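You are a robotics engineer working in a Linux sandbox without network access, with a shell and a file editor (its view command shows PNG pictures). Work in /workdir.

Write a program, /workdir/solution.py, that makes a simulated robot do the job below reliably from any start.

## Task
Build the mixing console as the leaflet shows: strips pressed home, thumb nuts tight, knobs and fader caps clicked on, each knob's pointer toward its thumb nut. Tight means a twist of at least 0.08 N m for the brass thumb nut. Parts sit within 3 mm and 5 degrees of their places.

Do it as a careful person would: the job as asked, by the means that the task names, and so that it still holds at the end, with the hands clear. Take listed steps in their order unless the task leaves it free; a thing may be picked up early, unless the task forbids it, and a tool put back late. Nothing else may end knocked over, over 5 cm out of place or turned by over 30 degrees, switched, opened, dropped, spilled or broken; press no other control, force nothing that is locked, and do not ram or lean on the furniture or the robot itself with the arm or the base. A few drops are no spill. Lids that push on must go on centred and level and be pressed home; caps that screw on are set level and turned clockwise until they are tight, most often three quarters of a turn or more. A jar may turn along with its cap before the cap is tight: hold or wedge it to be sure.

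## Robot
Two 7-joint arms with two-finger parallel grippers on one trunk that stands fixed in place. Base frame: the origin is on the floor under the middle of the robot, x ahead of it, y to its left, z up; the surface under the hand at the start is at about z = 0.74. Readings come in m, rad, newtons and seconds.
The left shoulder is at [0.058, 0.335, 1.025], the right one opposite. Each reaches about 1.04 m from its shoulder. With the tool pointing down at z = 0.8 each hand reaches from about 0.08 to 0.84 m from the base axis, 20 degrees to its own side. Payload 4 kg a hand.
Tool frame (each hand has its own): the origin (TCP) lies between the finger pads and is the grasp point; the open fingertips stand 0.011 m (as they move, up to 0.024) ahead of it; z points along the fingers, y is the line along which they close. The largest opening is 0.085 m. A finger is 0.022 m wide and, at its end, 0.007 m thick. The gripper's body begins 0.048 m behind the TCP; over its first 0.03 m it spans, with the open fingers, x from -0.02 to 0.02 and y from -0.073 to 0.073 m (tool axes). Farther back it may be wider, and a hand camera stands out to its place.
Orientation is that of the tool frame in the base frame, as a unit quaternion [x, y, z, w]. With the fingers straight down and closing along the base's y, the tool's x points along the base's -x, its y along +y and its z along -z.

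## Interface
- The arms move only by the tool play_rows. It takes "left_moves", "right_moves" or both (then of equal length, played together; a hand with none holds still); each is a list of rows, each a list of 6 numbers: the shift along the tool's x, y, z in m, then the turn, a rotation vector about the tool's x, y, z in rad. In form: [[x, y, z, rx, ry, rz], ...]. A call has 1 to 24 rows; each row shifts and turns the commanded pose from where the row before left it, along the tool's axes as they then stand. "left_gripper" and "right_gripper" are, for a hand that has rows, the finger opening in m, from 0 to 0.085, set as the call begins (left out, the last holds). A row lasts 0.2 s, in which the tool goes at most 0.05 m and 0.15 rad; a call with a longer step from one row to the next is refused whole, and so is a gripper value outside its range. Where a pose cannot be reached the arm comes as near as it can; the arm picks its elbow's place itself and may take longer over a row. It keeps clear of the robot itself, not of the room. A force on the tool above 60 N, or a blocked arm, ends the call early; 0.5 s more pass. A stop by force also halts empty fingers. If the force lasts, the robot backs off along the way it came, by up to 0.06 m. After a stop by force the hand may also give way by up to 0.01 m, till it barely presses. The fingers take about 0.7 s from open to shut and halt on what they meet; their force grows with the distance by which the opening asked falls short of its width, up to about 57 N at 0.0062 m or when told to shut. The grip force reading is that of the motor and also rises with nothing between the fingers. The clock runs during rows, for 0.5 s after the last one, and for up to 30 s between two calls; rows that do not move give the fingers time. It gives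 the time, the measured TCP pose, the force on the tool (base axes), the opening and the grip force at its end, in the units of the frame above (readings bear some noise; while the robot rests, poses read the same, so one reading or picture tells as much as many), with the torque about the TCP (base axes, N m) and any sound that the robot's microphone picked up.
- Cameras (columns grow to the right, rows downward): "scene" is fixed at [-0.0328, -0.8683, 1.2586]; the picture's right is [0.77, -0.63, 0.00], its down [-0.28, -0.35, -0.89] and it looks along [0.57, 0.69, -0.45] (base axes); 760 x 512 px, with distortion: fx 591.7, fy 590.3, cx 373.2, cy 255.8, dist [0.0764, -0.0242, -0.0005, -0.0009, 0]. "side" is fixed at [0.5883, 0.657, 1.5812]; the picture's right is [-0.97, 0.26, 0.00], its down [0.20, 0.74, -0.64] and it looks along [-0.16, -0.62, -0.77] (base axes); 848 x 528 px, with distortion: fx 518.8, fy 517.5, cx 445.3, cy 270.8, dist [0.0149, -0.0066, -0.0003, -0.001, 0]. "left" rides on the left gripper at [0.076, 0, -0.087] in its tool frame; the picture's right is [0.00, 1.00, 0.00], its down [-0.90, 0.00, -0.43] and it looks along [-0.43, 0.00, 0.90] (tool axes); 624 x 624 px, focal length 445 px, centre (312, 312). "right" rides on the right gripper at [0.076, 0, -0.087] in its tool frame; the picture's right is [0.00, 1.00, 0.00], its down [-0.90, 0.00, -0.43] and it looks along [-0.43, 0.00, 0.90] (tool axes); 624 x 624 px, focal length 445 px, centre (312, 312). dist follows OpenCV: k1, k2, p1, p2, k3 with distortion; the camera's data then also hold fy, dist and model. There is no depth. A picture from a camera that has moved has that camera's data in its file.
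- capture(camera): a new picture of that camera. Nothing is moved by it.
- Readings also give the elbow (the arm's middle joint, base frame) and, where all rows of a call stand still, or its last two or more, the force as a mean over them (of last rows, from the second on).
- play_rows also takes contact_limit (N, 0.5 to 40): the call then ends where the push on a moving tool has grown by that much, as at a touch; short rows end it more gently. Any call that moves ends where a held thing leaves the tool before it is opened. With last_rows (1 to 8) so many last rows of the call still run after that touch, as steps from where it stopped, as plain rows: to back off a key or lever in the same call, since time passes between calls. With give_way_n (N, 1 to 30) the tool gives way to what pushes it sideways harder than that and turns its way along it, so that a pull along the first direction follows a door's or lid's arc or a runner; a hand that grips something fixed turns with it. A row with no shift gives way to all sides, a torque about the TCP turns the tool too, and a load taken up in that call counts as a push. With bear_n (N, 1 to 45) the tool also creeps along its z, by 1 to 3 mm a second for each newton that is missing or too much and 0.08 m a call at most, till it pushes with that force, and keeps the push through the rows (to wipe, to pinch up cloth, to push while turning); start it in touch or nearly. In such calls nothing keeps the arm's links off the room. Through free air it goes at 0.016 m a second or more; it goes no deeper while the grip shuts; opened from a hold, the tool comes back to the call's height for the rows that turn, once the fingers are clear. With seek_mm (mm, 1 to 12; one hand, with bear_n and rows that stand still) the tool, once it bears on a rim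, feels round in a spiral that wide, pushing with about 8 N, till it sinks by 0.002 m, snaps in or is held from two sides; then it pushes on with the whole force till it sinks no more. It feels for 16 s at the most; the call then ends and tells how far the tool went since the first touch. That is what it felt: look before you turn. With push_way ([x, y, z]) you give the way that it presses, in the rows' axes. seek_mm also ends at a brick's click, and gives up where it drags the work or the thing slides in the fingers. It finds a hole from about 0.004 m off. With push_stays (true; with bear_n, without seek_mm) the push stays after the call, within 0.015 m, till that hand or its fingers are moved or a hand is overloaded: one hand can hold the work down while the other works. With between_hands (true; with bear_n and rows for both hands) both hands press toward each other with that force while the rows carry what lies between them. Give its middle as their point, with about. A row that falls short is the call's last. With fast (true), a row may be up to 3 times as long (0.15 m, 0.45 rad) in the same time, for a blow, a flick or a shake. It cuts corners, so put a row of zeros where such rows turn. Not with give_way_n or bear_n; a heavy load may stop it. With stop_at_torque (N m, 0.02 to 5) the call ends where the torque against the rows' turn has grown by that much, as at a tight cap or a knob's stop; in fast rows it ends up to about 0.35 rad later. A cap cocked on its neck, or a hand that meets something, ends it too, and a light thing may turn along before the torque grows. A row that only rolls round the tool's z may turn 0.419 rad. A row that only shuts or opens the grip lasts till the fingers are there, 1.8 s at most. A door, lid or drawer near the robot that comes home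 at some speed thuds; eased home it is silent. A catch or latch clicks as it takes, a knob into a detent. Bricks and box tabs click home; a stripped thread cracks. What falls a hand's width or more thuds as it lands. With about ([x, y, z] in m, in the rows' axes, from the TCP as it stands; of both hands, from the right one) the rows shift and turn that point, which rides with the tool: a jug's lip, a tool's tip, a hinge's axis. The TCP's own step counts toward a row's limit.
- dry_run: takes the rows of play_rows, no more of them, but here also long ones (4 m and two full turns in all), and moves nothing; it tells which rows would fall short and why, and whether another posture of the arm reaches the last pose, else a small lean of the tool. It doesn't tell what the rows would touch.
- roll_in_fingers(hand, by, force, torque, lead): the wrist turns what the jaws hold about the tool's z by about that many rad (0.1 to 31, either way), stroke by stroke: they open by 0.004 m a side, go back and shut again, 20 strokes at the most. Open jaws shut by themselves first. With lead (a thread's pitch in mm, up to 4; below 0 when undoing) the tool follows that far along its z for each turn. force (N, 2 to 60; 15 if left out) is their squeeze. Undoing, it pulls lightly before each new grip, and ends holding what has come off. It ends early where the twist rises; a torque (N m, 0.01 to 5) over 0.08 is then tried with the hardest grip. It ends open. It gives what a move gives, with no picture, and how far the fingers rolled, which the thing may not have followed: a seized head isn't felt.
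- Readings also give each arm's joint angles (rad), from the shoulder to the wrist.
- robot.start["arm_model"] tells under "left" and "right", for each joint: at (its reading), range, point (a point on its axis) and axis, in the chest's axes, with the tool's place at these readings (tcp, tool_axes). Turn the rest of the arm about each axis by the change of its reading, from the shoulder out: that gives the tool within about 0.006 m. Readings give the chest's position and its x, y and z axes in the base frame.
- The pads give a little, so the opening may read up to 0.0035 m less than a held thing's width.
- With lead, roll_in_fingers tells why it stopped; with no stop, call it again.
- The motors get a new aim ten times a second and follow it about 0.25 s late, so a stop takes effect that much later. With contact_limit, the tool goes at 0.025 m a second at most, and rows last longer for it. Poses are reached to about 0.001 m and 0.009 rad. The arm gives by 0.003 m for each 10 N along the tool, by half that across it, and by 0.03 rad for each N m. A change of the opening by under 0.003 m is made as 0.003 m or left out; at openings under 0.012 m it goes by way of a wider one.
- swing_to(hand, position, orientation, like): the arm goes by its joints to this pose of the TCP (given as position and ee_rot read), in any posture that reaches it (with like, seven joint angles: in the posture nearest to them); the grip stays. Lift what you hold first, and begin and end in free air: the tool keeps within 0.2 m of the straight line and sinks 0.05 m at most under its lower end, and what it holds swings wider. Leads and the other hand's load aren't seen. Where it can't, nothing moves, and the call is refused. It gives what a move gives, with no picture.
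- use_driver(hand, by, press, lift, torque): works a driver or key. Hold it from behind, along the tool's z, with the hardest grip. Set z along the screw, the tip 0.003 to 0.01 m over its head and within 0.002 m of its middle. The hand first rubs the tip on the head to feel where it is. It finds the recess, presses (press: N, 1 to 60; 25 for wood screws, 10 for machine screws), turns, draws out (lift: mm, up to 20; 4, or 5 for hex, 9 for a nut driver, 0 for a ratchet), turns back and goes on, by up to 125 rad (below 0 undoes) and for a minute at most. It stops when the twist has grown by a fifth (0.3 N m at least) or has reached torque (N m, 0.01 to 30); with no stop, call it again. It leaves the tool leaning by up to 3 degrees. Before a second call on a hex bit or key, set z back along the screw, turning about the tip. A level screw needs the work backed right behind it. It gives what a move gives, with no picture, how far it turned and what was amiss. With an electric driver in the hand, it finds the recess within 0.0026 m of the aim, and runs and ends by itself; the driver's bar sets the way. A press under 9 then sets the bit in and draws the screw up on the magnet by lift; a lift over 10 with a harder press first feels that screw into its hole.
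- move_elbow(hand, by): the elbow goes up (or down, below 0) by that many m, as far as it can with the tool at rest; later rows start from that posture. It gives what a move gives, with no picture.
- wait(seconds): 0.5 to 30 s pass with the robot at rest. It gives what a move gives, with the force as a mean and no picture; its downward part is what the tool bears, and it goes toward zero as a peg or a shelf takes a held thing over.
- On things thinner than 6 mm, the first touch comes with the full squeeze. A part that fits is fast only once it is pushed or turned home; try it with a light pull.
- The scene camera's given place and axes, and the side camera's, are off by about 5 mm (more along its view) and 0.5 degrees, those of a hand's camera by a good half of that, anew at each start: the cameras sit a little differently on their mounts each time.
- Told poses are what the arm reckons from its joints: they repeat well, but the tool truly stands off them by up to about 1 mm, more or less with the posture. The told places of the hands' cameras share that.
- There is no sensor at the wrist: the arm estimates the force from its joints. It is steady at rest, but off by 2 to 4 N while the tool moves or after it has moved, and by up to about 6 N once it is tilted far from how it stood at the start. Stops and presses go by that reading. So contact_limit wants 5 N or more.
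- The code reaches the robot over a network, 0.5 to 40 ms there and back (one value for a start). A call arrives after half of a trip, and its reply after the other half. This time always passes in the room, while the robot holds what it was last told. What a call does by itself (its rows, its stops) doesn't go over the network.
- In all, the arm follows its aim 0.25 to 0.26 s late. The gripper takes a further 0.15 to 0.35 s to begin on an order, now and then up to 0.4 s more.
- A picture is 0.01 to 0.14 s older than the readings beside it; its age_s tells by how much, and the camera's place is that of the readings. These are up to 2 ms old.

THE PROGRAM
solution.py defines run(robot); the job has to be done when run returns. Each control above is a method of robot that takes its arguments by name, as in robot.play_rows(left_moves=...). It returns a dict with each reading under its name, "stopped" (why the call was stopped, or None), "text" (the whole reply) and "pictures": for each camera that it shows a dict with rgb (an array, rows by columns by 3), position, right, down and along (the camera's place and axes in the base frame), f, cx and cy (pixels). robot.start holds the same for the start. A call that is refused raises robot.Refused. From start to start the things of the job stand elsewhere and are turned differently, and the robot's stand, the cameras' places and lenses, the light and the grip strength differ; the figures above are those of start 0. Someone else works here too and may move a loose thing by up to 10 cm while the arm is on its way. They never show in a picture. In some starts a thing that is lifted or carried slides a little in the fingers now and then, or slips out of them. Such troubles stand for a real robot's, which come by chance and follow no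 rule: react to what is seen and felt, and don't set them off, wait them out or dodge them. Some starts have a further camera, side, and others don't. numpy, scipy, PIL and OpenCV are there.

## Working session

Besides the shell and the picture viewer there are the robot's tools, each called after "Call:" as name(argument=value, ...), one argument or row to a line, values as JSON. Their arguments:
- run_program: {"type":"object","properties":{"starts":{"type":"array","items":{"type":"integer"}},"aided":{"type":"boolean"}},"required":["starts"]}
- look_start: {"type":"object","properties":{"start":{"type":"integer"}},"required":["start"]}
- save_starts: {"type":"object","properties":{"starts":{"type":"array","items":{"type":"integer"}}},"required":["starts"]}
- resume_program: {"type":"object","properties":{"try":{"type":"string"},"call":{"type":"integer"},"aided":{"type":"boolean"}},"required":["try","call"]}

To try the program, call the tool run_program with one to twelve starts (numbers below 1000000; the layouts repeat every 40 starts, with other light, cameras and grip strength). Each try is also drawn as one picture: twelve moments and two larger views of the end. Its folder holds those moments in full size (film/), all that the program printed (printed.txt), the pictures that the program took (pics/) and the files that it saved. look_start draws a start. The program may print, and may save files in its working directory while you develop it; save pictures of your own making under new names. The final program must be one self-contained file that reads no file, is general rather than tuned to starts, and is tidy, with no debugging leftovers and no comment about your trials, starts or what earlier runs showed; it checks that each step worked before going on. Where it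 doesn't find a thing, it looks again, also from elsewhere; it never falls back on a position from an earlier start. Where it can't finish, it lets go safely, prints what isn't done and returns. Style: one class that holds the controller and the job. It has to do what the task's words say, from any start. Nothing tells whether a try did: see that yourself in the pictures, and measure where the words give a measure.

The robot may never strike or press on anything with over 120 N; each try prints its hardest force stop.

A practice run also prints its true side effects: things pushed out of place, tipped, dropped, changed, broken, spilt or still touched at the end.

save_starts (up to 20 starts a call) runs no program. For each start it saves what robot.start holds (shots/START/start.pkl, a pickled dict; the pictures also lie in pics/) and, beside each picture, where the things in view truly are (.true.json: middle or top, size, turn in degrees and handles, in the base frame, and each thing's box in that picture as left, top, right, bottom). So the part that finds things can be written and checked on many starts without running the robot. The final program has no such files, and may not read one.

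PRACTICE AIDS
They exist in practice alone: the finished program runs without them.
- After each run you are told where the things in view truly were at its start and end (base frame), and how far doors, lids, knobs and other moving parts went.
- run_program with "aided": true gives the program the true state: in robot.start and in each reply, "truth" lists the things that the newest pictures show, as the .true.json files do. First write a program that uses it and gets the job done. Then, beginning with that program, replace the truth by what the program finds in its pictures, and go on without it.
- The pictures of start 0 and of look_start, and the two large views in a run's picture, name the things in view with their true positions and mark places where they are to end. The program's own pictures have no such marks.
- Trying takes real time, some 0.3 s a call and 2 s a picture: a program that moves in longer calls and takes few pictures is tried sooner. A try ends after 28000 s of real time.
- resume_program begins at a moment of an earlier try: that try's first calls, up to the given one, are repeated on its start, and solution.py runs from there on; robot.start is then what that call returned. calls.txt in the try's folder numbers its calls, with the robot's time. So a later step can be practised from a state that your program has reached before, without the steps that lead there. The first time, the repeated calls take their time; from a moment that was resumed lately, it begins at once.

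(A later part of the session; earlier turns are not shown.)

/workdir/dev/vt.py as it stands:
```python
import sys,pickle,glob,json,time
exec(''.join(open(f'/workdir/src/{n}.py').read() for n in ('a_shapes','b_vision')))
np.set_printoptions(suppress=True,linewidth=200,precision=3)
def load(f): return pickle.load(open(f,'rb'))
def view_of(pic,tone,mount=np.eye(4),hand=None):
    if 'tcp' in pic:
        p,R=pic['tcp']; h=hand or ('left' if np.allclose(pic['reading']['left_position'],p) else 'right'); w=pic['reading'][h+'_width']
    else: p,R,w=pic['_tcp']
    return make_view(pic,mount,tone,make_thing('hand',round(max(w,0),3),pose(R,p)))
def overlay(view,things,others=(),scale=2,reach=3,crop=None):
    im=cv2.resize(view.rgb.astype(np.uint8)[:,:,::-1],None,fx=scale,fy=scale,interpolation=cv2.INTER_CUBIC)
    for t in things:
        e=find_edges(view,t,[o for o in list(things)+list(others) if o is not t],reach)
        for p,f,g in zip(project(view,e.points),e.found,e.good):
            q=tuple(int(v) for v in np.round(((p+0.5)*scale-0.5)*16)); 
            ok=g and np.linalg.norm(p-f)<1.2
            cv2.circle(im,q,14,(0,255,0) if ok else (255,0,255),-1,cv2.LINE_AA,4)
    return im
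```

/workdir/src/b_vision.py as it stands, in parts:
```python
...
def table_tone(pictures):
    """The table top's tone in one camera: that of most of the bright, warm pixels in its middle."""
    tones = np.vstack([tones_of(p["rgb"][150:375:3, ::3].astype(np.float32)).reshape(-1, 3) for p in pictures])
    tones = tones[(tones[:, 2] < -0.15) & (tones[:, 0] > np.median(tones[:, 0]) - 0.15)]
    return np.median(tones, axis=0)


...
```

```bash
cd /workdir; cat dev/t2.py | head -80; cat dev/t3.py | head -60; cat dev/exp_survey.py; cat dev/mont.py; ls runs/008_start0 runs/010_start0 runs/011_start0 runs/012_start0; cat shots/0/pics/*right*.true.json | head -c 3000
```

```text
exec(open('/workdir/dev/dims.py').read())
P=[load(f) for f in sorted(glob.glob('runs/005_start0/v*.pkl'))]
tone,mount,fr=load('dev/cal0.pkl')
V=[view_of(p,tone) for p in P]
con=make_thing('console',None,fr)
r=fit_edges(V[:16],con,[],[.01,.01,1e-7,1e-7,1e-7,.05],(14,8,4,3),mount_slack=[.005]*3+[.01]*3)
print(r.count,r.share,r.frame[:3,3]*1000,np.degrees(np.arctan2(r.frame[1,0],r.frame[0,0])),r.mount[:3,3]*1000,rotation_vector(r.mount[:3,:3])*1000)
mount=r.mount; con.frame=r.frame; pickle.dump((tone,r.mount,r.frame),open('dev/cal0.pkl','wb'))
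V=[view_of(p,tone,mount) for p in P]
pairs=[]
for v in V[:16]:
    r=fit_edges([v],con,[],[.001,.001,.001,1e-7,1e-7,.003],(4,3)); print(r.shift[:3]*1000,round(r.share,2),end=' ')
    pairs.append((v,moved(con,r.frame),[]))
print(); fit_dims(pairs,5)
st=resting('strip',BLUE,yawed(np.radians(-91)),np.array([0.626,-0.266]))
r=fit_edges(V[16:24],st,[con],[.01,.01,1e-7,1e-7,1e-7,.05],(10,5,3)); print(r.count,r.share,r.shift*1000); st.frame=r.frame
red=resting('strip',RED,yawed(np.radians(179))@rotation([0,np.radians(-84),0]),np.array([0.434,-0.517]))
names=[f[-7:-4] for f in sorted(glob.glob('runs/005_start0/v*.pkl'))]; RV=[V[names.index(n)] for n in ('v25','v27','v29','v31')]
r=fit_edges(RV,red,[con],[.01,.01,.001,.05,.05,.05],(10,5,3)); print(r.count,r.share,r.shift*1000); red.frame=r.frame
fit_dims([(v,st,[con]) for v in V[16:24]+V[:16]],4)
fit_dims([(v,st,[con]) for v in V[16:24]+V[:16]]+[(v,red,[]) for v in RV],4,which=(0,1,4))
cv2.imwrite('dev/m.png',np.hstack([overlay(V[18],[st],[con],scale=1.5),overlay(RV[1],[red],scale=1.5)]))
exec(open('/workdir/dev/dims.py').read())
P=[load(f) for f in sorted(glob.glob('runs/005_start0/v*.pkl'))]
tone,mount,fr=load('dev/cal0.pkl')
V=[view_of(p,tone) for p in P]
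con=make_thing('console',None,fr)
r=fit_edges(V[:16],con,[],[.01,.01,1e-7,1e-7,1e-7,.05],(14,8,4,3),mount_slack=[.005]*3+[.01]*3)
print(r.count,r.share,r.frame[:3,3]*1000,np.degrees(np.arctan2(r.frame[1,0],r.frame[0,0])),r.mount[:3,3]*1000,rotation_vector(r.mount[:3,:3])*1000)
mount=r.mount; con.frame=r.frame; pickle.dump((tone,r.mount,r.frame),open('dev/cal0.pkl','wb'))
V=[view_of(p,tone,mount) for p in P]
fit_dims([(v,con,[]) for v in V[:16]],4,which=(0,4,5))
st=resting('strip',BLUE,yawed(np.radians(-91)),np.array([0.626,-0.266]))
ims=[]
for kind,col,xy,yaw,extra in (('nut',None,(0.556,-0.335),0,['006_start0/b0']),('nut',None,(0.728,-0.361),0,[]),('small knob',BLUE,(0.6035,-0.3697),-93.5,['007_start0/c0']),('large knob',GREEN,(0.4465,-0.189),-22,['006_start0/c0']),('large knob',YELLOW,(0.519,-0.476),96,[]),('cap',RED,(0.4123,-0.3737),67-90,['006_start0/d0']),('cap',BLUE,(0.781,-0.0648),17.5,[])):
    t=resting(kind,col,yawed(np.radians(yaw)),np.array(xy))
    W=[v for v in V+[view_of(load('runs/'+e+'.pkl'),tone,mount) for e in extra] if visible_share(v,t,[con,st])>0.9 and np.linalg.norm(v.frame[:3,3]-middle(t))<0.33]
    r=fit_edges(W,t,[con,st],[.005,.005,1e-7,1e-7,1e-7,.2],(8,4,3)); t.frame=r.frame
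    print(kind,col,len(W),r.count,round(r.share,2),r.shift*1000)
    print('   each',[np.round(fit_edges([v],t,[con,st],[.005,.005,1e-7,1e-7,1e-7,.2],(5,3)).shift[[0,1,5]]*[1000,1000,57],1).tolist() for v in W[-6:]])
    fit_dims([(v,t,[con,st]) for v in W],3)
    v=min(W,key=lambda v:np.linalg.norm(v.frame[:3,3]-middle(t))); u=((project(v,middle(t))+0.5)*3).astype(int)
    im=np.pad(overlay(v,[t],[con,st],scale=3),((150,150),(150,150),(0,0))); ims.append(im[u[1]:u[1]+300,u[0]:u[0]+300])
cv2.imwrite('dev/m.png',np.vstack([np.hstack(ims[:4]),np.hstack(ims[4:]+ims[:1])]))
def both(b,T):
    rows={};n=1
    for h,(p,R) in T.items():
        p0,R0=b.pose(h); n=max(n,int(np.ceil(max(np.linalg.norm(p-p0)/0.047,np.linalg.norm(rvec(R0.T@R))/0.14))))
    for h,(p,R) in T.items():
        p0,R0=b.pose(h); rv=rvec(R0.T@R); Rc=R0; rr=[]
        for i in range(n):
            rr.append([float(v) for v in list(Rc.T@(p-p0)/n)+list(rv/n)]); Rc=Rc@rot(rv/n)
        rows[h+'_moves']=rr+[[0.0]*6]
    o=b.call('play_rows',**rows)
    print([np.round((b.pose(h)[0]-T[h][0])*1000,1).tolist() for h in T],o['stopped'],o['time_s'])
def run(robot):
    b=B(robot); t0=time.time(); print('wall',t0)
    for k,(x,y,z,pitch) in enumerate([(0.38,0.40,1.15,0.0),(0.63,0.42,1.12,-0.2),(0.60,0.14,1.12,-0.2)]):
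        both(b,{h:(np.array([x,sg*y,z]),down(0,pitch)) for h,sg in (('left',1),('right',-1))})
        for h in ('left','right'): b.snap(h,'s%d%s'%(k,h[0]))
    print('wall end',time.time(),time.time()-t0)
import sys,cv2,numpy as np
# mont.py out cols scale rot files...
out,cols,sc,rot=sys.argv[1],int(sys.argv[2]),float(sys.argv[3]),int(sys.argv[4])
ims=[]
for f in sys.argv[5:]:
    im=cv2.imread(f)
    if rot: im=im[::-1,::-1].copy()
    im=cv2.resize(im,None,fx=sc,fy=sc,interpolation=cv2.INTER_CUBIC if sc>1 else cv2.INTER_AREA)
    cv2.putText(im,f.split('/')[-1][:-4],(3,14),0,0.5,(255,0,255),1)
    ims.append(im)
h=max(i.shape[0] for i in ims);w=max(i.shape[1] for i in ims)
rows=(len(ims)+cols-1)//cols
o=np.zeros((rows*h,cols*w,3),np.uint8)
for k,i in enumerate(ims): o[k//cols*h:k//cols*h+i.shape[0],k%cols*w:k%cols*w+i.shape[1]]=i
cv2.imwrite(out,o)
runs/008_start0:
calls.txt
film
film.png
pics
printed.txt
s0l.pkl
s0l.png
s0r.pkl
s0r.png
s1l.pkl
s1l.png
s1r.pkl
s1r.png
s2l.pkl
s2l.png
s2r.pkl
s2r.png
solution.py

runs/010_start0:
calls.txt
film
film.png
n0.pkl
n0.png
n1.pkl
n1.png
n2.pkl
n2.png
pics
printed.txt
r0.pkl
r0.png
r1.pkl
r1.png
r2.pkl
r2.png
r3.pkl
r3.png
r4.pkl
r4.png
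r5.pkl
r5.png
r6.pkl
r6.png
r7.pkl
r7.png
solution.py

runs/011_start0:
c0.pkl
c0.png
c1.pkl
c1.png
c2.pkl
c2.png
calls.txt
film
film.png
k1.pkl
k1.png
k2.pkl
k2.png
n1.pkl
n1.png
n2.pkl
n2.png
n3_0.pkl
n3_0.png
n3_6.pkl
n3_6.png
n4.pkl
n4.png
pics
printed.txt
solution.py

runs/012_start0:
c1.pkl
c1.png
c2.pkl
c2.png
c3.pkl
c3.png
calls.txt
d0.pkl
d0.png
d1.pkl
d1.png
film
film.png
n1.pkl
n1.png
n2.pkl
n2.png
n3_0.pkl
n3_0.png
n3_1.pkl
n3_1.png
n3_2.pkl
n3_2.png
n3_3.pkl
n3_3.png
n4.pkl
n4.png
pics
printed.txt
solution.py
{"time_s": 0.0, "things": [{"name": "console frame", "centre": [0.587, -0.094, 0.772], "size": [0.252, 0.209, 0.064], "yaw": -89.0, "tilt": 0, "foot_top_z": [0.74, 0.804], "box": [263, 244, 533, 437]}, {"name": "red channel strip", "centre": [0.434, -0.517, 0.76], "size": [0.041, 0.18, 0.065], "yaw": 179.0, "tilt": 84, "foot_top_z": [0.736, 0.783], "box": [0, 165, 62, 223]}, {"name": "yellow channel strip", "centre": [0.63, 0.101, 0.772], "size": [0.041, 0.18, 0.065], "yaw": -89.0, "tilt": 0, "foot_top_z": [0.74, 0.805], "box": [525, 303, 603, 441]}, {"name": "green channel strip", "centre": [0.419, 0.052, 0.76], "size": [0.041, 0.18, 0.065], "yaw": 1.0, "tilt": 84, "foot_top_z": [0.736, 0.783], "box": [452, 147, 624, 223]}, {"name": "blue channel strip", "centre": [0.626, -0.266, 0.772], "size": [0.041, 0.18, 0.065], "yaw": -91.0, "tilt": 0, "foot_top_z": [0.74, 0.805], "box": [204, 300, 252, 445]}, {"name": "brass thumb nut", "centre": [0.728, -0.361, 0.747], "size": [0.021, 0.02, 0.015], "yaw": 172.0, "tilt": 0, "foot_top_z": [0.74, 0.755], "box": [169, 425, 175, 442]}, {"name": "brass thumb nut", "centre": [0.556, -0.335, 0.747], "size": [0.021, 0.02, 0.015], "yaw": -86.0, "tilt": 0, "foot_top_z": [0.74, 0.755], "box": [155, 299, 178, 321]}, {"name":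 "brass thumb nut", "centre": [0.719, 0.194, 0.747], "size": [0.021, 0.02, 0.015], "yaw": 16.0, "tilt": 0, "foot_top_z": [0.74, 0.755], "box": [596, 418, 618, 437]}, {"name": "brass thumb nut", "centre": [0.614, 0.281, 0.747], "size": [0.021, 0.02, 0.015], "yaw": 91.0, "tilt": 0, "foot_top_z": [0.74, 0.755]}, {"name": "large red knob", "centre": [0.436, 0.41, 0.749], "size": [0.022, 0.021, 0.018], "yaw": -125.0, "tilt": 0, "foot_top_z": [0.74, 0.758]}, {"name": "large yellow knob", "centre": [0.519, -0.476, 0.749], "size": [0.022, 0.021, 0.018], "yaw": 96.0, "tilt": 0, "foot_top_z": [0.74, 0.758], "box": [14, 266, 44, 291]}, {"name": "large green knob", "centre": [0.447, -0.189, 0.749], "size": [0.022, 0.021, 0.018], "yaw": -22.0, "tilt": 0, "foot_top_z": [0.74, 0.758], "box": [286, 198, 309, 224]}, {"name": "large blue knob", "centre": [0.428, 0.354, 0.749], "size": [0.022, 0.021, 0.018], "yaw": 124.0, "tilt": 0, "foot_top_z": [0.74, 0.758]}, {"name": "small red knob", "centre": [0.4, 0.23, 0.749], "size": [0.016, 0.015, 0.018], "yaw": 87.0, "tilt": 0, "foot_top_z": [0.74, 0.758]}, {"name": "small yellow knob", "centre": [0.654, -0.451, 0.749], "size": [0.016, 0.015, 0.018], "yaw": 99.0, "tilt": 0, "foot_top_z": [0.74, 0.758], "box": [71, 375, 91, 394]}, {"name": "small green knob", "centre": [0.594, -0.529, 0.749], "size": [0.016, 0.015, 0.018], "yaw": -52.0, "tilt": 0, "foot_top_z": [0.74, 0.758], "box": [0, 331, 12, 350]}]}
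```

View /workdir/start0/pics/000_side.png

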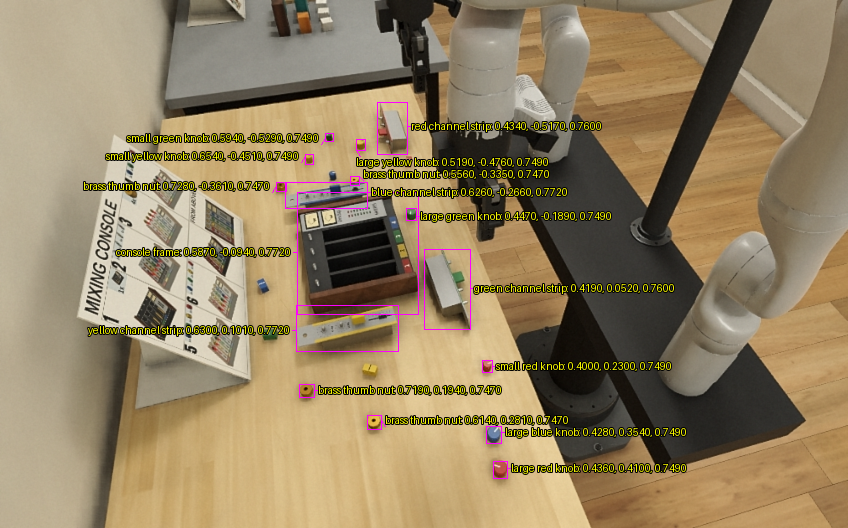

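```bash
cd /workdir; python3 dev/mont.py dev/m.png 4 0.62 1 runs/008_start8/s1l.png runs/008_start8/s2l.png runs/008_start8/s2r.png runs/008_start8/s1r.png runs/008_start8/s0l.png shots/8/pics/000_left.png shots/8/pics/000_right.png runs/008_start8/s0r.png; ls shots/8/pics; python3 dev/mont.py dev/m2.png 4 0.62 1 runs/008_start3/s1l.png runs/008_start3/s2l.png runs/008_start3/s2r.png runs/008_start3/s1r.png runs/008_start3/s0l.png shots/3/pics/000_left.png shots/3/pics/000_right.png runs/008_start3/s0r.png; cat dev/layouts.py
```

```text
000_left.json
000_left.png
000_left.true.json
000_right.json
000_right.png
000_right.true.json
000_scene.json
000_scene.png
000_scene.true.json
000_side.json
000_side.png
000_side.true.json
import json,glob,pickle
for s in range(40):
    th=json.load(open(f'shots/{s}/pics/000_scene.true.json'))['things']
    d=pickle.load(open(f'shots/{s}/start.pkl','rb'))
    print(s, 'L',d['left_position'],'R',d['right_position'], list(d['pictures']), len(th), d['chest position'])
    for t in th:
        if 'frame' in t['name'] or 'strip' in t['name']:
            print('    ',t['name'],t['centre'],t['size'],t['yaw'],t['tilt'],t['foot_top_z'])
```

View /workdir/dev/m.png

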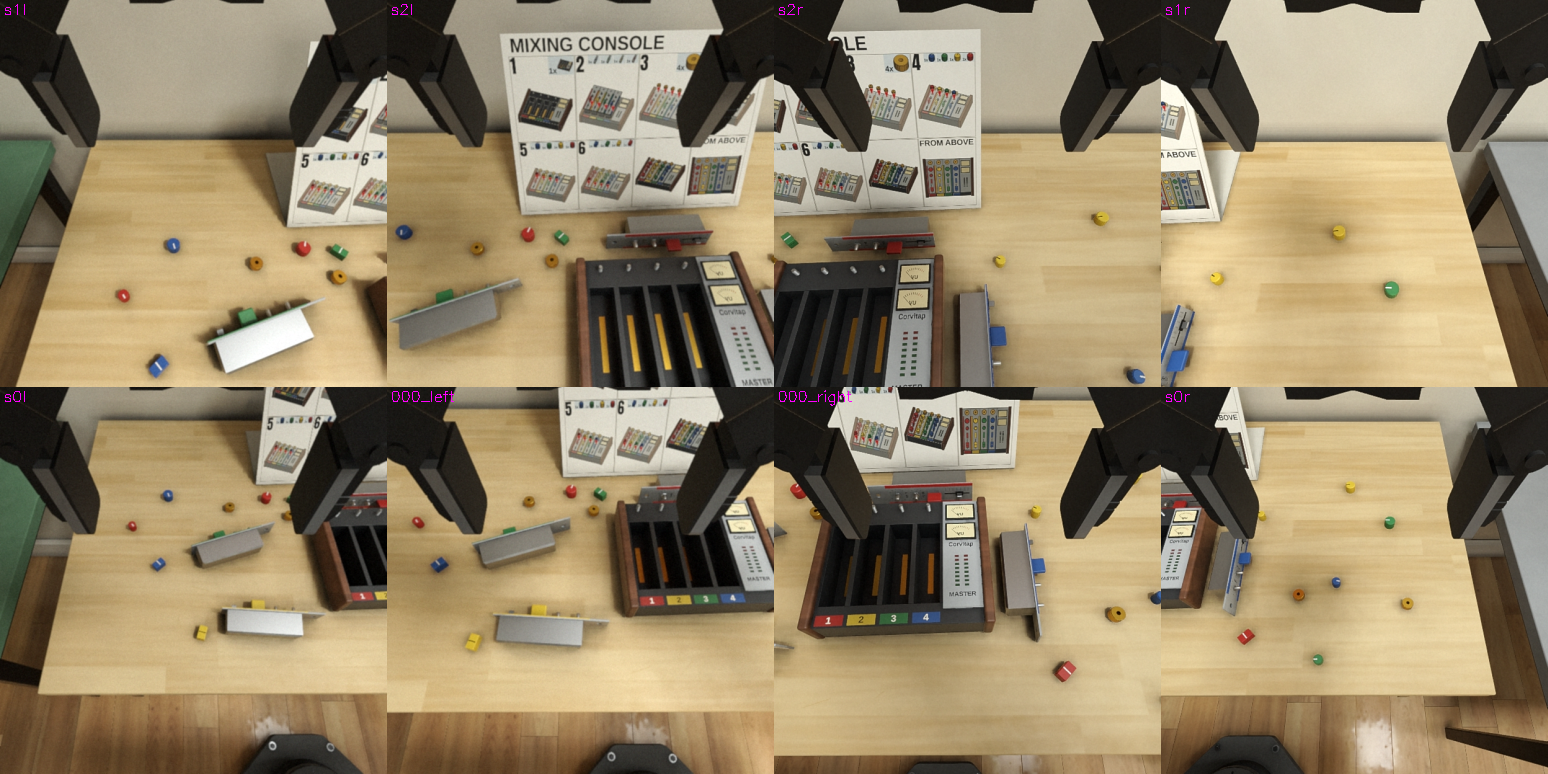

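View /workdir/dev/m2.png

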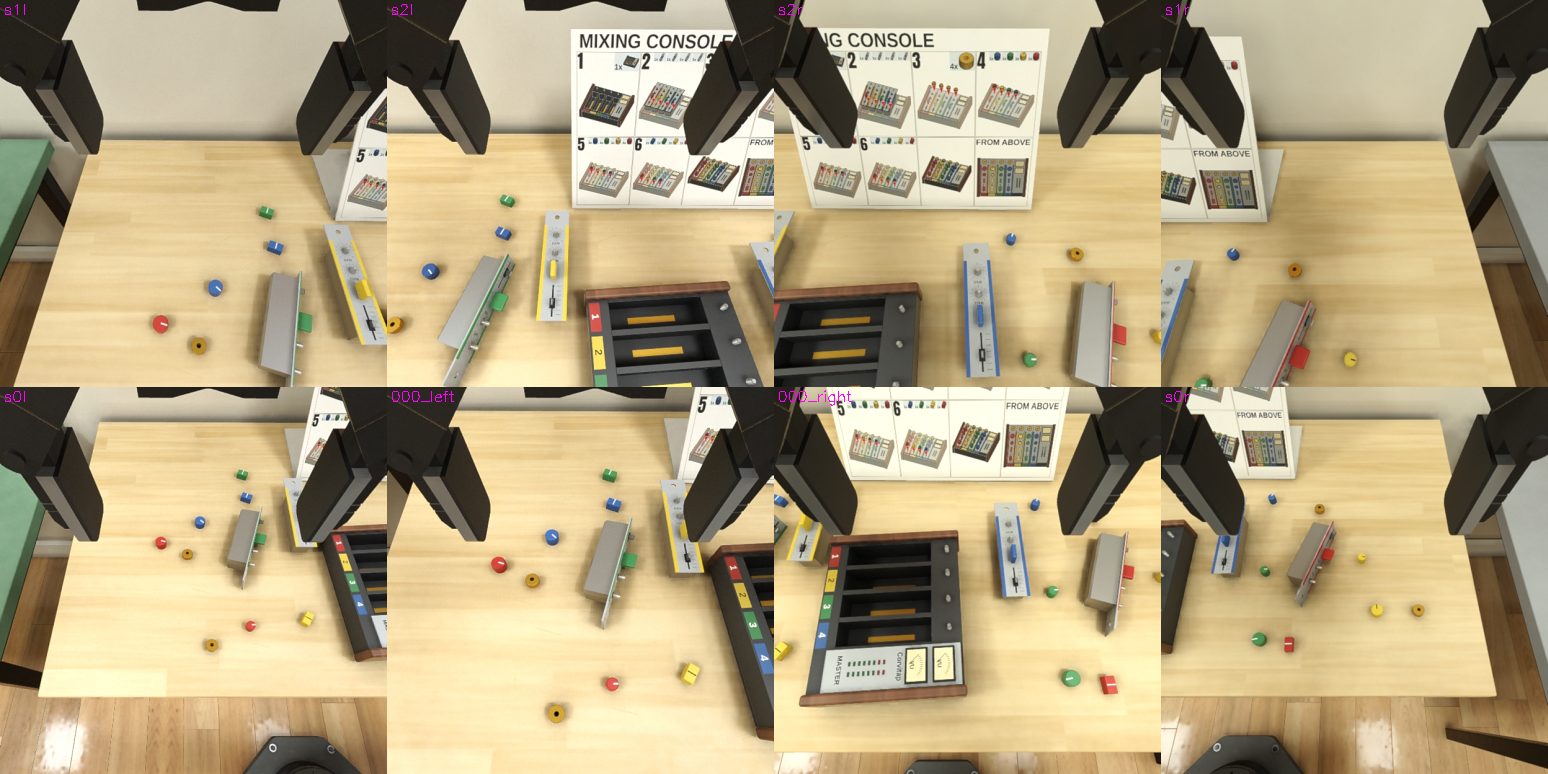

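```bash
cd /workdir; cat >> dev/vt.py <<'EOF'
def survey_pics(s):
    st=load(f'/workdir/shots/{s}/start.pkl'); out={}
    for h in HANDS:
        p=dict(st['pictures'][h]); p['_tcp']=(np.array(st[h+'_position']),Rotation.from_quat(st[h+'_ee_rot']).as_matrix(),0.085)
        out[h]=[p]+[load(f'/workdir/runs/008_start{s}/s{k}{h[0]}.pkl') for k in range(3)]
    return out
def truth(s):
    return json.load(open(f'/workdir/shots/{s}/pics/000_scene.true.json'))['things']
PAL=np.array([[200,180,130],[255,0,0],[255,255,0],[0,200,0],[0,0,255],[170,170,200],[120,50,20],[40,40,40]],np.uint8)
EOF
cat > dev/t4.py <<'EOF'
exec(open('/workdir/dev/vt.py').read())
ims=[]
for s in map(int,sys.argv[1:]):
    P=survey_pics(s)
    for h in HANDS:
        tone=table_tone(P[h]); print(s,h,tone)
        for k in (0,3):
            t=time.time(); v=view_of(P[h][k],tone); 
            ims.append(cv2.resize(np.vstack([v.rgb.astype(np.uint8)[::-1,::-1],PAL[v.sorts][::-1,::-1]])[...,::-1],None,fx=0.65,fy=0.65,interpolation=cv2.INTER_AREA))
print(time.time()-t)
cv2.imwrite('dev/m.png',np.vstack([np.hstack(ims[i:i+4]) for i in range(0,len(ims),4)]))
EOF
python3 dev/t4.py 8 3
```

```text
8 left [ 5.143  0.133 -0.316]
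8 right [ 5.215  0.117 -0.291]
3 left [ 5.359  0.107 -0.269]
3 right [ 5.272  0.111 -0.317]
0.14618539810180664
```

View /workdir/dev/m.png

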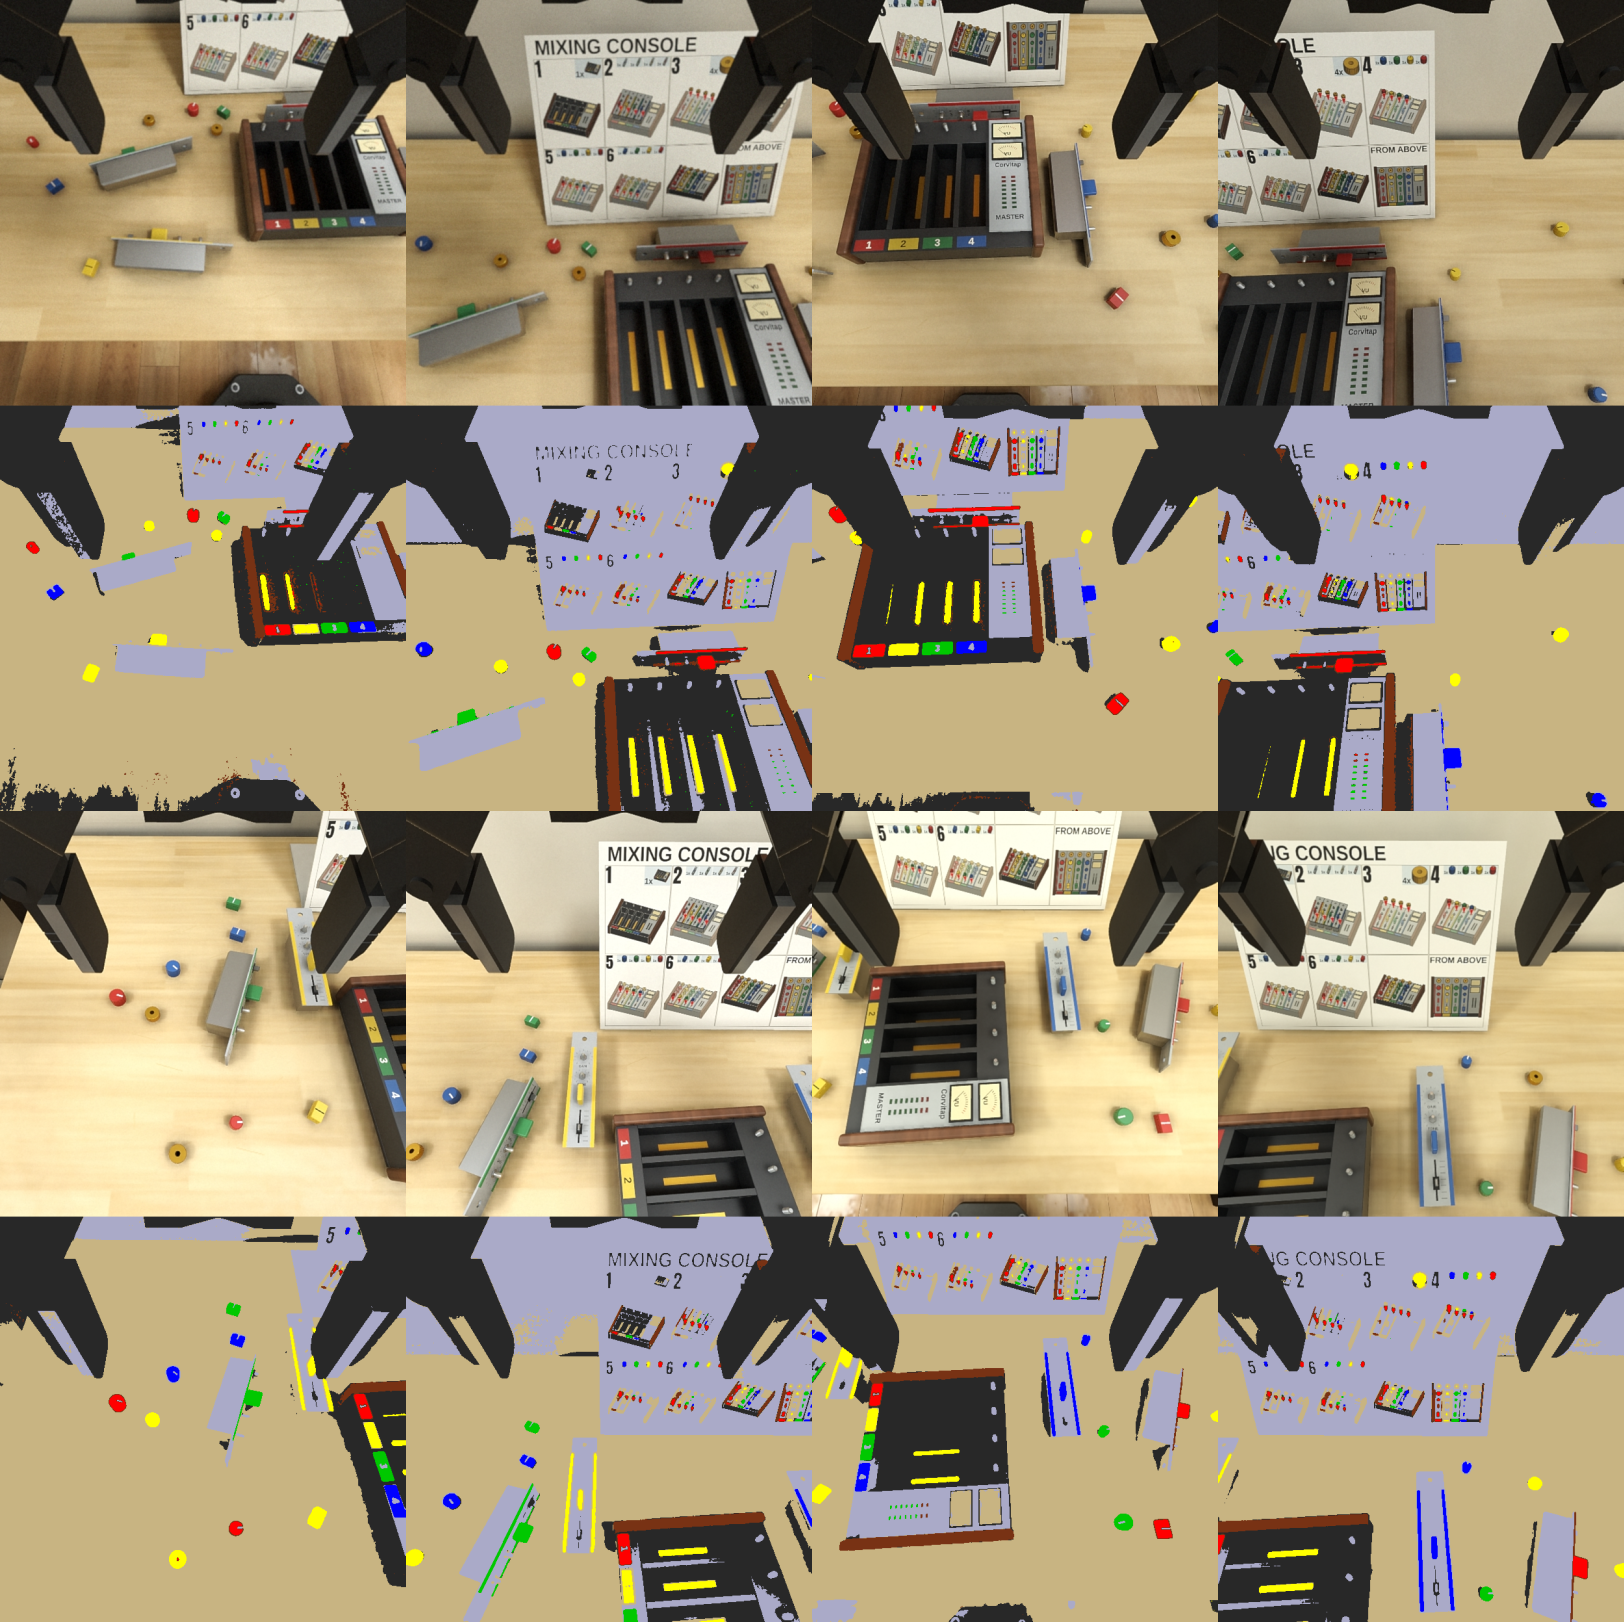

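```bash
cd /workdir; for r in 010 012; do echo == $r; sed -e 's/\[[-0-9., ]*, [-0-9.]*, [-0-9.]*, [-0-9.]*, [-0-9.]*, [-0-9.]*\]//' -e 's/real [0-9.]*//' -e 's/ right / /' runs/${r}_start0/printed.txt | grep -v "^    ik" | cut -c1-210 | grep -v "^swing" | head -70; done | cut -c1-200 | head -120
```

```text
== 010
1 [-0.36128038  1.13496077 -0.2         1.09669399  0.30295098  1.60715673  0.09732254] [ 0.7770276  -0.01356307 -0.62932039]
-1 [-0.36125728  1.13486953 -0.2         1.0968512   0.30291911  1.60709597 -3.04431617] [-0.7770276   0.01356307  0.62932039]
## at tab [ 0.3 -0.3  0.5] F [0.7, 2.6, -0.1] M [-0.15, 0.18, 0.43] w 0.0339 q7 -2.875 t 61.5 []
## grip [0.3 0.  0.7] F [0.0, 0.3, 0.3] M [-0.07, 0.0, 0.17] w 0.024 q7 -2.878 t 62.6 []
## lift [-0.3  0.2 59.5] F [1.5, 1.2, -2.2] M [-0.12, 0.16, -0.06] w 0.024 q7 -2.875 t 63.7 []
## turned [-0.2 -1.  40.2] F [0.6, -0.5, -2.7] M [0.16, 0.11, 0.06] w 0.024 q7 -2.117 t 66.7 []
## near [0.4 0.5 5.7] F [0.2, -1.0, -1.5] M [0.26, 0.24, 0.21] w 0.024 q7 -2.107 t 67.6 []
## down [ 0.9 -0.5  0.6] F [1.0, -0.8, -0.2] M [0.39, 0.14, 0.17] w 0.024 q7 -2.101 t 69.4 ['stopped in row 5 (right hand): the force on the tool changed by as muc']
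## open [0.1 0.1 0.5] F [1.3, -0.7, -0.5] M [0.05, 0.22, 0.05] w 0.0365 q7 -2.101 t 70.7 []
## grip [-0.2  0.2 -0.3] F [0.4, 0.1, 0.2] M [0.24, 0.13, -0.03] w 0.0067 q7 -1.229 t 79.8 []
## hover [-0.1  0.2 49.8] F [1.2, 0.0, -1.3] M [-0.02, 0.16, 0.02] w 0.0067 q7 -0.642 t 85.4 []
## strip 0 0 [-0.5 -0.2  0.9] F [-2.6, -1.6, 1.8] M [0.07, 0.42, 0.03] w 0.0067 q7 -0.651 t 89.5 []
## strip 1.5 0 [-0.2  0.4 36.3] F [-1.8, 0.1, -0.7] M [0.08, -0.04, 0.15] w 0.0067 q7 -0.649 t 92.9 ['stopped in row 6 (right hand): the force on the tool changed by as muc']
## strip -1.5 0 [-0.2 -1.2  1. ] F [0.4, -0.8, -1.3] M [-0.01, 0.17, -0.01] w 0.0067 q7 -0.646 t 97.9 ['stopped in row 13 (right hand): the force on the tool changed by as mu']
## strip 3 0 [ 0.6  1.3 37. ] F [-0.6, 0.3, -0.3] M [-0.02, -0.01, 0.08] w 0.0067 q7 -0.637 t 101.4 ['stopped in row 6 (right hand): the force on the tool changed by as muc']
## strip -3 0 [ 0.1 -0.8 37.8] F [-0.9, -1.3, -0.9] M [-0.01, -0.16, 0.03] w 0.0067 q7 -0.642 t 104.6 ['stopped in row 5 (right hand): the force on the tool changed by as muc']
## strip 0 1.5 [-0.3  0.2 37.5] F [-1.7, -0.5, -0.8] M [0.12, -0.02, 0.19] w 0.0067 q7 -0.635 t 107.7 ['stopped in row 5 (right hand): the force on the tool changed by as muc']
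## strip 0 -1.5 [0.7 0.  0.8] F [-0.6, 1.1, 0.7] M [-0.19, -0.05, 0.15] w 0.0067 q7 -0.641 t 112.7 ['stopped in row 13 (right hand): the force on the tool changed by as mu']
## strip 0 3 [ 1.1  0.6 39.2] F [-0.1, -0.7, -0.6] M [-0.07, -0.06, -0.03] w 0.0067 q7 -0.632 t 116.0 ['stopped in row 5 (right hand): the force on the tool changed by as muc']
## strip 0 -3 [0.9 0.  0.8] F [3.2, 0.3, 1.0] M [-0.01, -0.2, 0.17] w 0.0067 q7 -0.646 t 121.5 []
## strip [-0.9 -0.1  0.8] F [-0.8, -0.1, -0.7] M [0.02, 0.11, 0.16] w 0.0067 q7 -0.641 t 126.9 ['stopped in row 13 (right hand): the force on the tool changed by as mu']
## press [-0.5 -0.1  0.7] F [-3.5, -0.3, 2.2] M [-0.02, 0.08, 0.15] w 0.0067 q7 -0.637 t 127.6 []
## press [-0.6 -0.2  0.7] F [-3.6, -0.3, 4.9] M [-0.03, 0.16, 0.13] w 0.0067 q7 -0.637 t 128.3 []
## press [-0.6 -0.2  0.7] F [-4.5, -0.7, 7.9] M [-0.05, 0.19, 0.14] w 0.0067 q7 -0.637 t 129.0 []
## press [-0.5 -0.1  0.6] F [-5.4, -1.4, 10.8] M [-0.1, 0.21, 0.14] w 0.0067 q7 -0.637 t 129.7 []
## press [-0.5 -0.   0.6] F [-6.3, -2.0, 13.8] M [-0.13, 0.27, 0.12] w 0.0067 q7 -0.639 t 130.4 []
## press [-0.5  0.1  0.6] F [-7.1, -2.6, 16.8] M [-0.16, 0.31, 0.12] w 0.0067 q7 -0.639 t 131.1 []
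## press [-0.5  0.2  0.5] F [-8.0, -3.3, 19.7] M [-0.21, 0.35, 0.13] w 0.0067 q7 -0.639 t 131.8 []
## press [-0.5  0.4  0.4] F [-9.1, -3.9, 22.6] M [-0.24, 0.34, 0.12] w 0.0067 q7 -0.639 t 132.5 []
## press [-0.9 -0.  -0.4] F [-10.0, -5.0, 25.1] M [-0.17, 0.48, -0.04] w 0.0067 q7 -0.637 t 133.2 ['heard: snap']
## unload [-0.9 -0.  -0.4] F [-2.0, 0.7, -0.9] M [0.0, 0.12, 0.01] w 0.0067 q7 -0.637 t 133.9 []
## up [-0.4 -0.5 80.9] F [0.3, 0.0, -1.0] M [0.06, 0.23, 0.18] w 0.0259 q7 -0.616 t 136.7 []
{'name': 'brass thumb nut', 'centre': [0.556, -0.335, 0.747], 'size': [0.021, 0.02, 0.015], 'yaw': -86.0, 'tilt': 0, 'foot_top_z': [0.74, 0.755]}
## grip nut [0.5 0.1 0.8] F [0.2, 0.1, 1.4] M [-0.01, -0.03, 0.19] w 0.0 q7 -0.902 t 144.9 []
## nut 4 0 [-0.3  0.4  7.1] F [0.1, 0.4, 0.3] M [0.05, -0.06, 0.05] w 0.0 q7 -2.023 t 153.4 ['stopped in row 10 (right hand): the force on the tool changed by as mu']
== 012
## touch cheek 0.0582 False
## touch deck 0.0501 True
## touch plate 0.0533 True
## touch tab 0.0754 True
## touch lever 0.0632 True
## touch shaft 0.0654 True
## touch table 0.0002 True
## grip [ 0.3 -0.5  0.8] F [-1.5 -0.8  0.3] Mz 0.11 w 0.0198 q7 -0.901 t 180.6 []
## grip [0.1 0.6 0.4] F [ 0.2  0.7 -0.2] Mz 0.04 w 0.0198 q7 -0.812 t 189.3 []
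## nut 0 0 [-0.4 -0.2 10.8] F [ 0.7 -0.6  0.1] Mz 0.24 w 0.0198 q7 -2.046 t 200.8 ['stopped in row 7 ( the force on the tool']
## nut 1 0 [ 0.2  0.6 11.7] F [-0.1  0.6 -1.7] Mz -0.01 w 0.0198 q7 -2.042 t 204.1 ['stopped in row 6 ( the force on the tool']
## nut -1 0 [-0.8 -0.4 11.3] F [0.  0.1 0.2] Mz 0.22 w 0.0198 q7 -2.04 t 208.8 ['stopped in row 7 ( the force on the tool']
## nut 0 1 [ 0.2  0.1 10.3] F [-0.2 -1.3 -0.4] Mz 0.17 w 0.0198 q7 -2.04 t 214.2 ['stopped in row 7 ( the force on the tool']
## nut 0 -1 [ 0.2 -0.5  6.9] F [ 0.7  0.4 -0.8] Mz 0.21 w 0.0198 q7 -2.049 t 219.5 ['stopped in row 7 ( the force on the tool']
## nut 2 0 [ 2.3 -0.2 11.3] F [ 0.3 -0.5 -0.1] Mz 0.06 w 0.0198 q7 -2.039 t 225.6 ['stopped in row 7 ( the force on the tool']
## nut -2 0 [-1.8  0.6 11.5] F [0.3 0.7 1.5] Mz 0.22 w 0.0198 q7 -2.047 t 231.9 ['stopped in row 6 ( the force on the tool']
## nut 0 2 [-0.6  1.6 11.4] F [-0.8 -0.4  1.7] Mz 0.3 w 0.0198 q7 -2.042 t 237.9 ['stopped in row 6 ( the force on the tool']
## nut 0 -2 [-0.  -0.7  6.7] F [ 0.9  2.3 -0.2] Mz 0.13 w 0.0198 q7 -2.042 t 241.6 ['stopped in row 7 ( the force on the tool']
## nut 2 2 [ 1.8  2.  11.4] F [-0.6 -0.1  0.5] Mz 0.15 w 0.0198 q7 -2.037 t 245.5 ['stopped in row 7 ( the force on the tool']
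## seek [-1.1 -2.2  6.3] F [ 0.6 -0.5  1. ] Mz 0.13 w 0.0198 q7 -2.044 t 255.0 ['the tool went since the first touch: [-0.004, 0.0029, -0.0048]', 'stopped in row 3 ( it sank and bears aga']
## roll [-1.4 -2.1  5.6] F [ 0.3 -0.5  0. ] Mz -0.07 w 0.0307 q7 -1.457 t 312.2 ['fingers rolled: 12.008', 'strokes: 5']
## roll [-1.6 -2.1  4.1] F [ 0.1  0.1 -1. ] Mz 0.33 w 0.0307 q7 -0.906 t 370.1 ['fingers rolled: 12.008', 'strokes: 5']
## roll [-1.5 -1.1  2.6] F [-0.1 -1.1 -0.3] Mz 0.21 w 0.0307 q7 -0.365 t 428.5 ['fingers rolled: 12.008', 'strokes: 6']
## roll [-1.3 -1.3  2.4] F [-0.5 -0.5  0.5] Mz 0.06 w 0.0307 q7 -1.009 t 444.2 ['fingers rolled: 1.536', 'strokes: 3', 'stopped: the twist at the wrist rose to the torque asked for']
## grip [ 0.1  0.1 -0.1] F [ 1.   0.1 -1.2] Mz 0.09 w 0.0141 q7 -2.0 t 453.6 []
## cap 2 2 [2.  2.7 8.1] F [ 1.3 -0.   1.1] Mz 0.2 w 0.0141 q7 -0.703 t 464.7 ['stopped in row 7 ( the force on the tool']
## seek [15.   1.2 -1.4] F [ 1.2 -0.6  0.4] Mz 0.02 w 0.0141 q7 -0.661 t 482.6 ['the tool went since the first touch: [-0.0017, -0.013, -0.0094]', 'stopped in row 3 ( it sank and bears aga']
## open [16.4  0.9 -2.2] F [ 3.1  1.1 -1.2] Mz 0.03 w 0.0259 q7 -0.661 t 483.6 []
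## up [-1.5  0.4 40.3] F [ 0.1 -0.5 -1.6] Mz 0.01 w 0.0259 q7 -0.693 t 484.6 []
## over [-0.2 -0.5  9.4] F [ 1.  -0.7  0.2] Mz 0.03 w 0.0 q7 -0.703 t 486.4 []
## top [-0.2  0.2 -5.5] F [ 1.   0.8 -0.8] Mz 0.28 w 0.0 q7 -0.696 t 488.5 []
## press [-0.1  0.3 -7.7] F [-0.3  0.8  0.6] Mz 0.25 w 0.0 q7 -0.696 t 489.2 []
## press [-1.1  0.2 -7.5] F [ 0.9 -0.3  6.1] Mz 0.27 w 0.0 q7 -0.698 t 489.9 []
## press [-1.5  0.3 -7.7] F [ 0.3 -1.1 10.3] Mz 0.29 w 0.0 q7 -0.698 t 490.6 []
## press [-1.5  0.6 -7.7] F [ 0.7 -1.3 14.8] Mz 0.26 w 0.0 q7 -0.698 t 491.3 []
## press [-1.8  1.4 -7.6] F [ 1.9 -1.6 19.4] Mz 0.26 w 0.0 q7 -0.7 t 492.0 []
## press [-3.   1.5 -7.9] F [-0.  -2.3 24.6] Mz 0.1 w 0.0 q7 -0.702 t 492.7 []
## press [-3.1  1.7 -7.9] F [ 1.6 -4.9 29.6] Mz 0.07 w 0.0 q7 -0.702 t 493.4 []
## press [-3.3  1.9 -8. ] F [ 1.3 -5.1 33.8] Mz 0.07 w 0.0 q7 -0.702 t 494.1 []
## press [-4.   2.3 -8.2] F [ 1.3 -5.9 37.8] Mz 0.07 w 0.0 q7 -0.702 t 494.9 []
## press [ -9.6   2.6 -13.6] F [-6.4 -3.8 32.5] Mz 0.12 w 0.0 q7 -0.703 t 495.6 []
## unload [-1.   0.3 -5.7] F [-1.8  0.2 -0.4] Mz -0.04 w 0.0 q7 -0.696 t 497.0 ['heard: pop']
## divider [-0.  -0.4 -0.3] F [1.1 0.7 0.9] Mz 0.53 w 0.007 q7 -0.543 t 503.2 []
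## drag [ 0.1 -0.6 -0.3] F [-1.9 18.2  0.4] Mz 0.78 w 0.007 q7 -0.545 t 504.1 []
## drag [  1.2 -19.9  -0.5] F [-0.8 15.6 -1.9] Mz 0.82 w 0.007 q7 -0.571 t 505.4 []
## drag [  1.  -30.4  -0.6] F [ 1.5 14.8 -2.9] Mz 0.63 w 0.007 q7 -0.574 t 506.5 []
## drag [  0.4 -40.2  -0.3] F [ 0.2 14.  -3. ] Mz 0.74 w 0.007 q7 -0.592 t 507.4 []
## open [  0.4 -40.3  -0.2] F [-1.1 -0.3  0.6] Mz 0.03 w 0.025 q7 -0.588 t 508.9 []
```

```bash
cd /workdir; python3 - <<'EOF'
import pickle
d=pickle.load(open('runs/012_start0/c2.pkl','rb'))
print(d['reading']['text']); print(list(d['reading']))
print({k:v for k,v in d.items() if k not in('rgb','reading','truth')})
EOF
grep -n "bear_n" dev/exp_phys*.py | cut -c1-220
```

```text
time_s: 484.6
left_position: [0.3004, 0.5499, 1.0004]
left_ee_rot: [0.0, 1.0, 0.001, -0.001]
left_wrist_force: [0.6, 0.5, 0.3]
left_moment: [-0.08, -0.16, 0.03]
left_width: 0.0851
left_grasp_force: 0.1
left_joint angles: [-0.85, 0.101, -0.117, 1.908, 0.016, 1.133, -2.416]
left_elbow: [0.084, 0.365, 1.443]
right_position: [0.5285, -0.0028, 0.8633]
right_ee_rot: [1.0, 0.009, 0.002, -0.002]
right_wrist_force: [-0.5, -0.1, -1.6]
right_moment: [0.0, -0.13, 0.01]
right_width: 0.0259
right_grasp_force: 0.0
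right_joint angles: [0.511, 0.789, -0.182, 1.293, 0.145, 1.066, -0.693]
right_elbow: [0.3219, -0.189, 1.3221]
right joints allow a turn about the tool's z of: [2.967, -4.363]
chest position: [-0.0, 0.0002, 1.0248]
chest axes: [[1.0, 0.0, 0.0], [0.0, 1.0, 0.0], [0.0, 0.0, 1.0]]
['stopped', 'text', 'time_s', 'left_position', 'left_ee_rot', 'left_wrist_force', 'left_moment', 'left_width', 'left_grasp_force', 'left_joint angles', 'left_elbow', 'right_position', 'right_ee_rot', 'right_wrist_force', 'right_moment', 'right_width', 'right_grasp_force', 'right_joint angles', 'right_elbow', "right joints allow a turn about the tool's z of", 'chest position', 'chest axes']
{'position': array([ 0.6047, -0.0015,  0.9497]), 'right': array([ 0.0173, -0.9999, -0.0039]), 'down': array([-0.9033, -0.0173,  0.4287]), 'along': array([-0.4287, -0.0039, -0.9035]), 'f': 444.9, 'cx': 312.0, 'cy': 312.0, 'age_s': 0.034, 'tcp': (array([ 0.5285, -0.0028,  0.8633]), array([[ 0.99983002,  0.0180064 ,  0.00396365],
       [ 0.0179904 , -0.99983002,  0.00403564],
       [ 0.00403564, -0.00396365, -0.999984  ]]))}
dev/exp_phys3.py:54:    brief(b,b.still(h,3,bear_n=10,seek_mm=5),h,'seek',P)
dev/exp_phys3.py:64:    brief(b,b.still(h,3,bear_n=10,seek_mm=5),h,'seek',P)
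```

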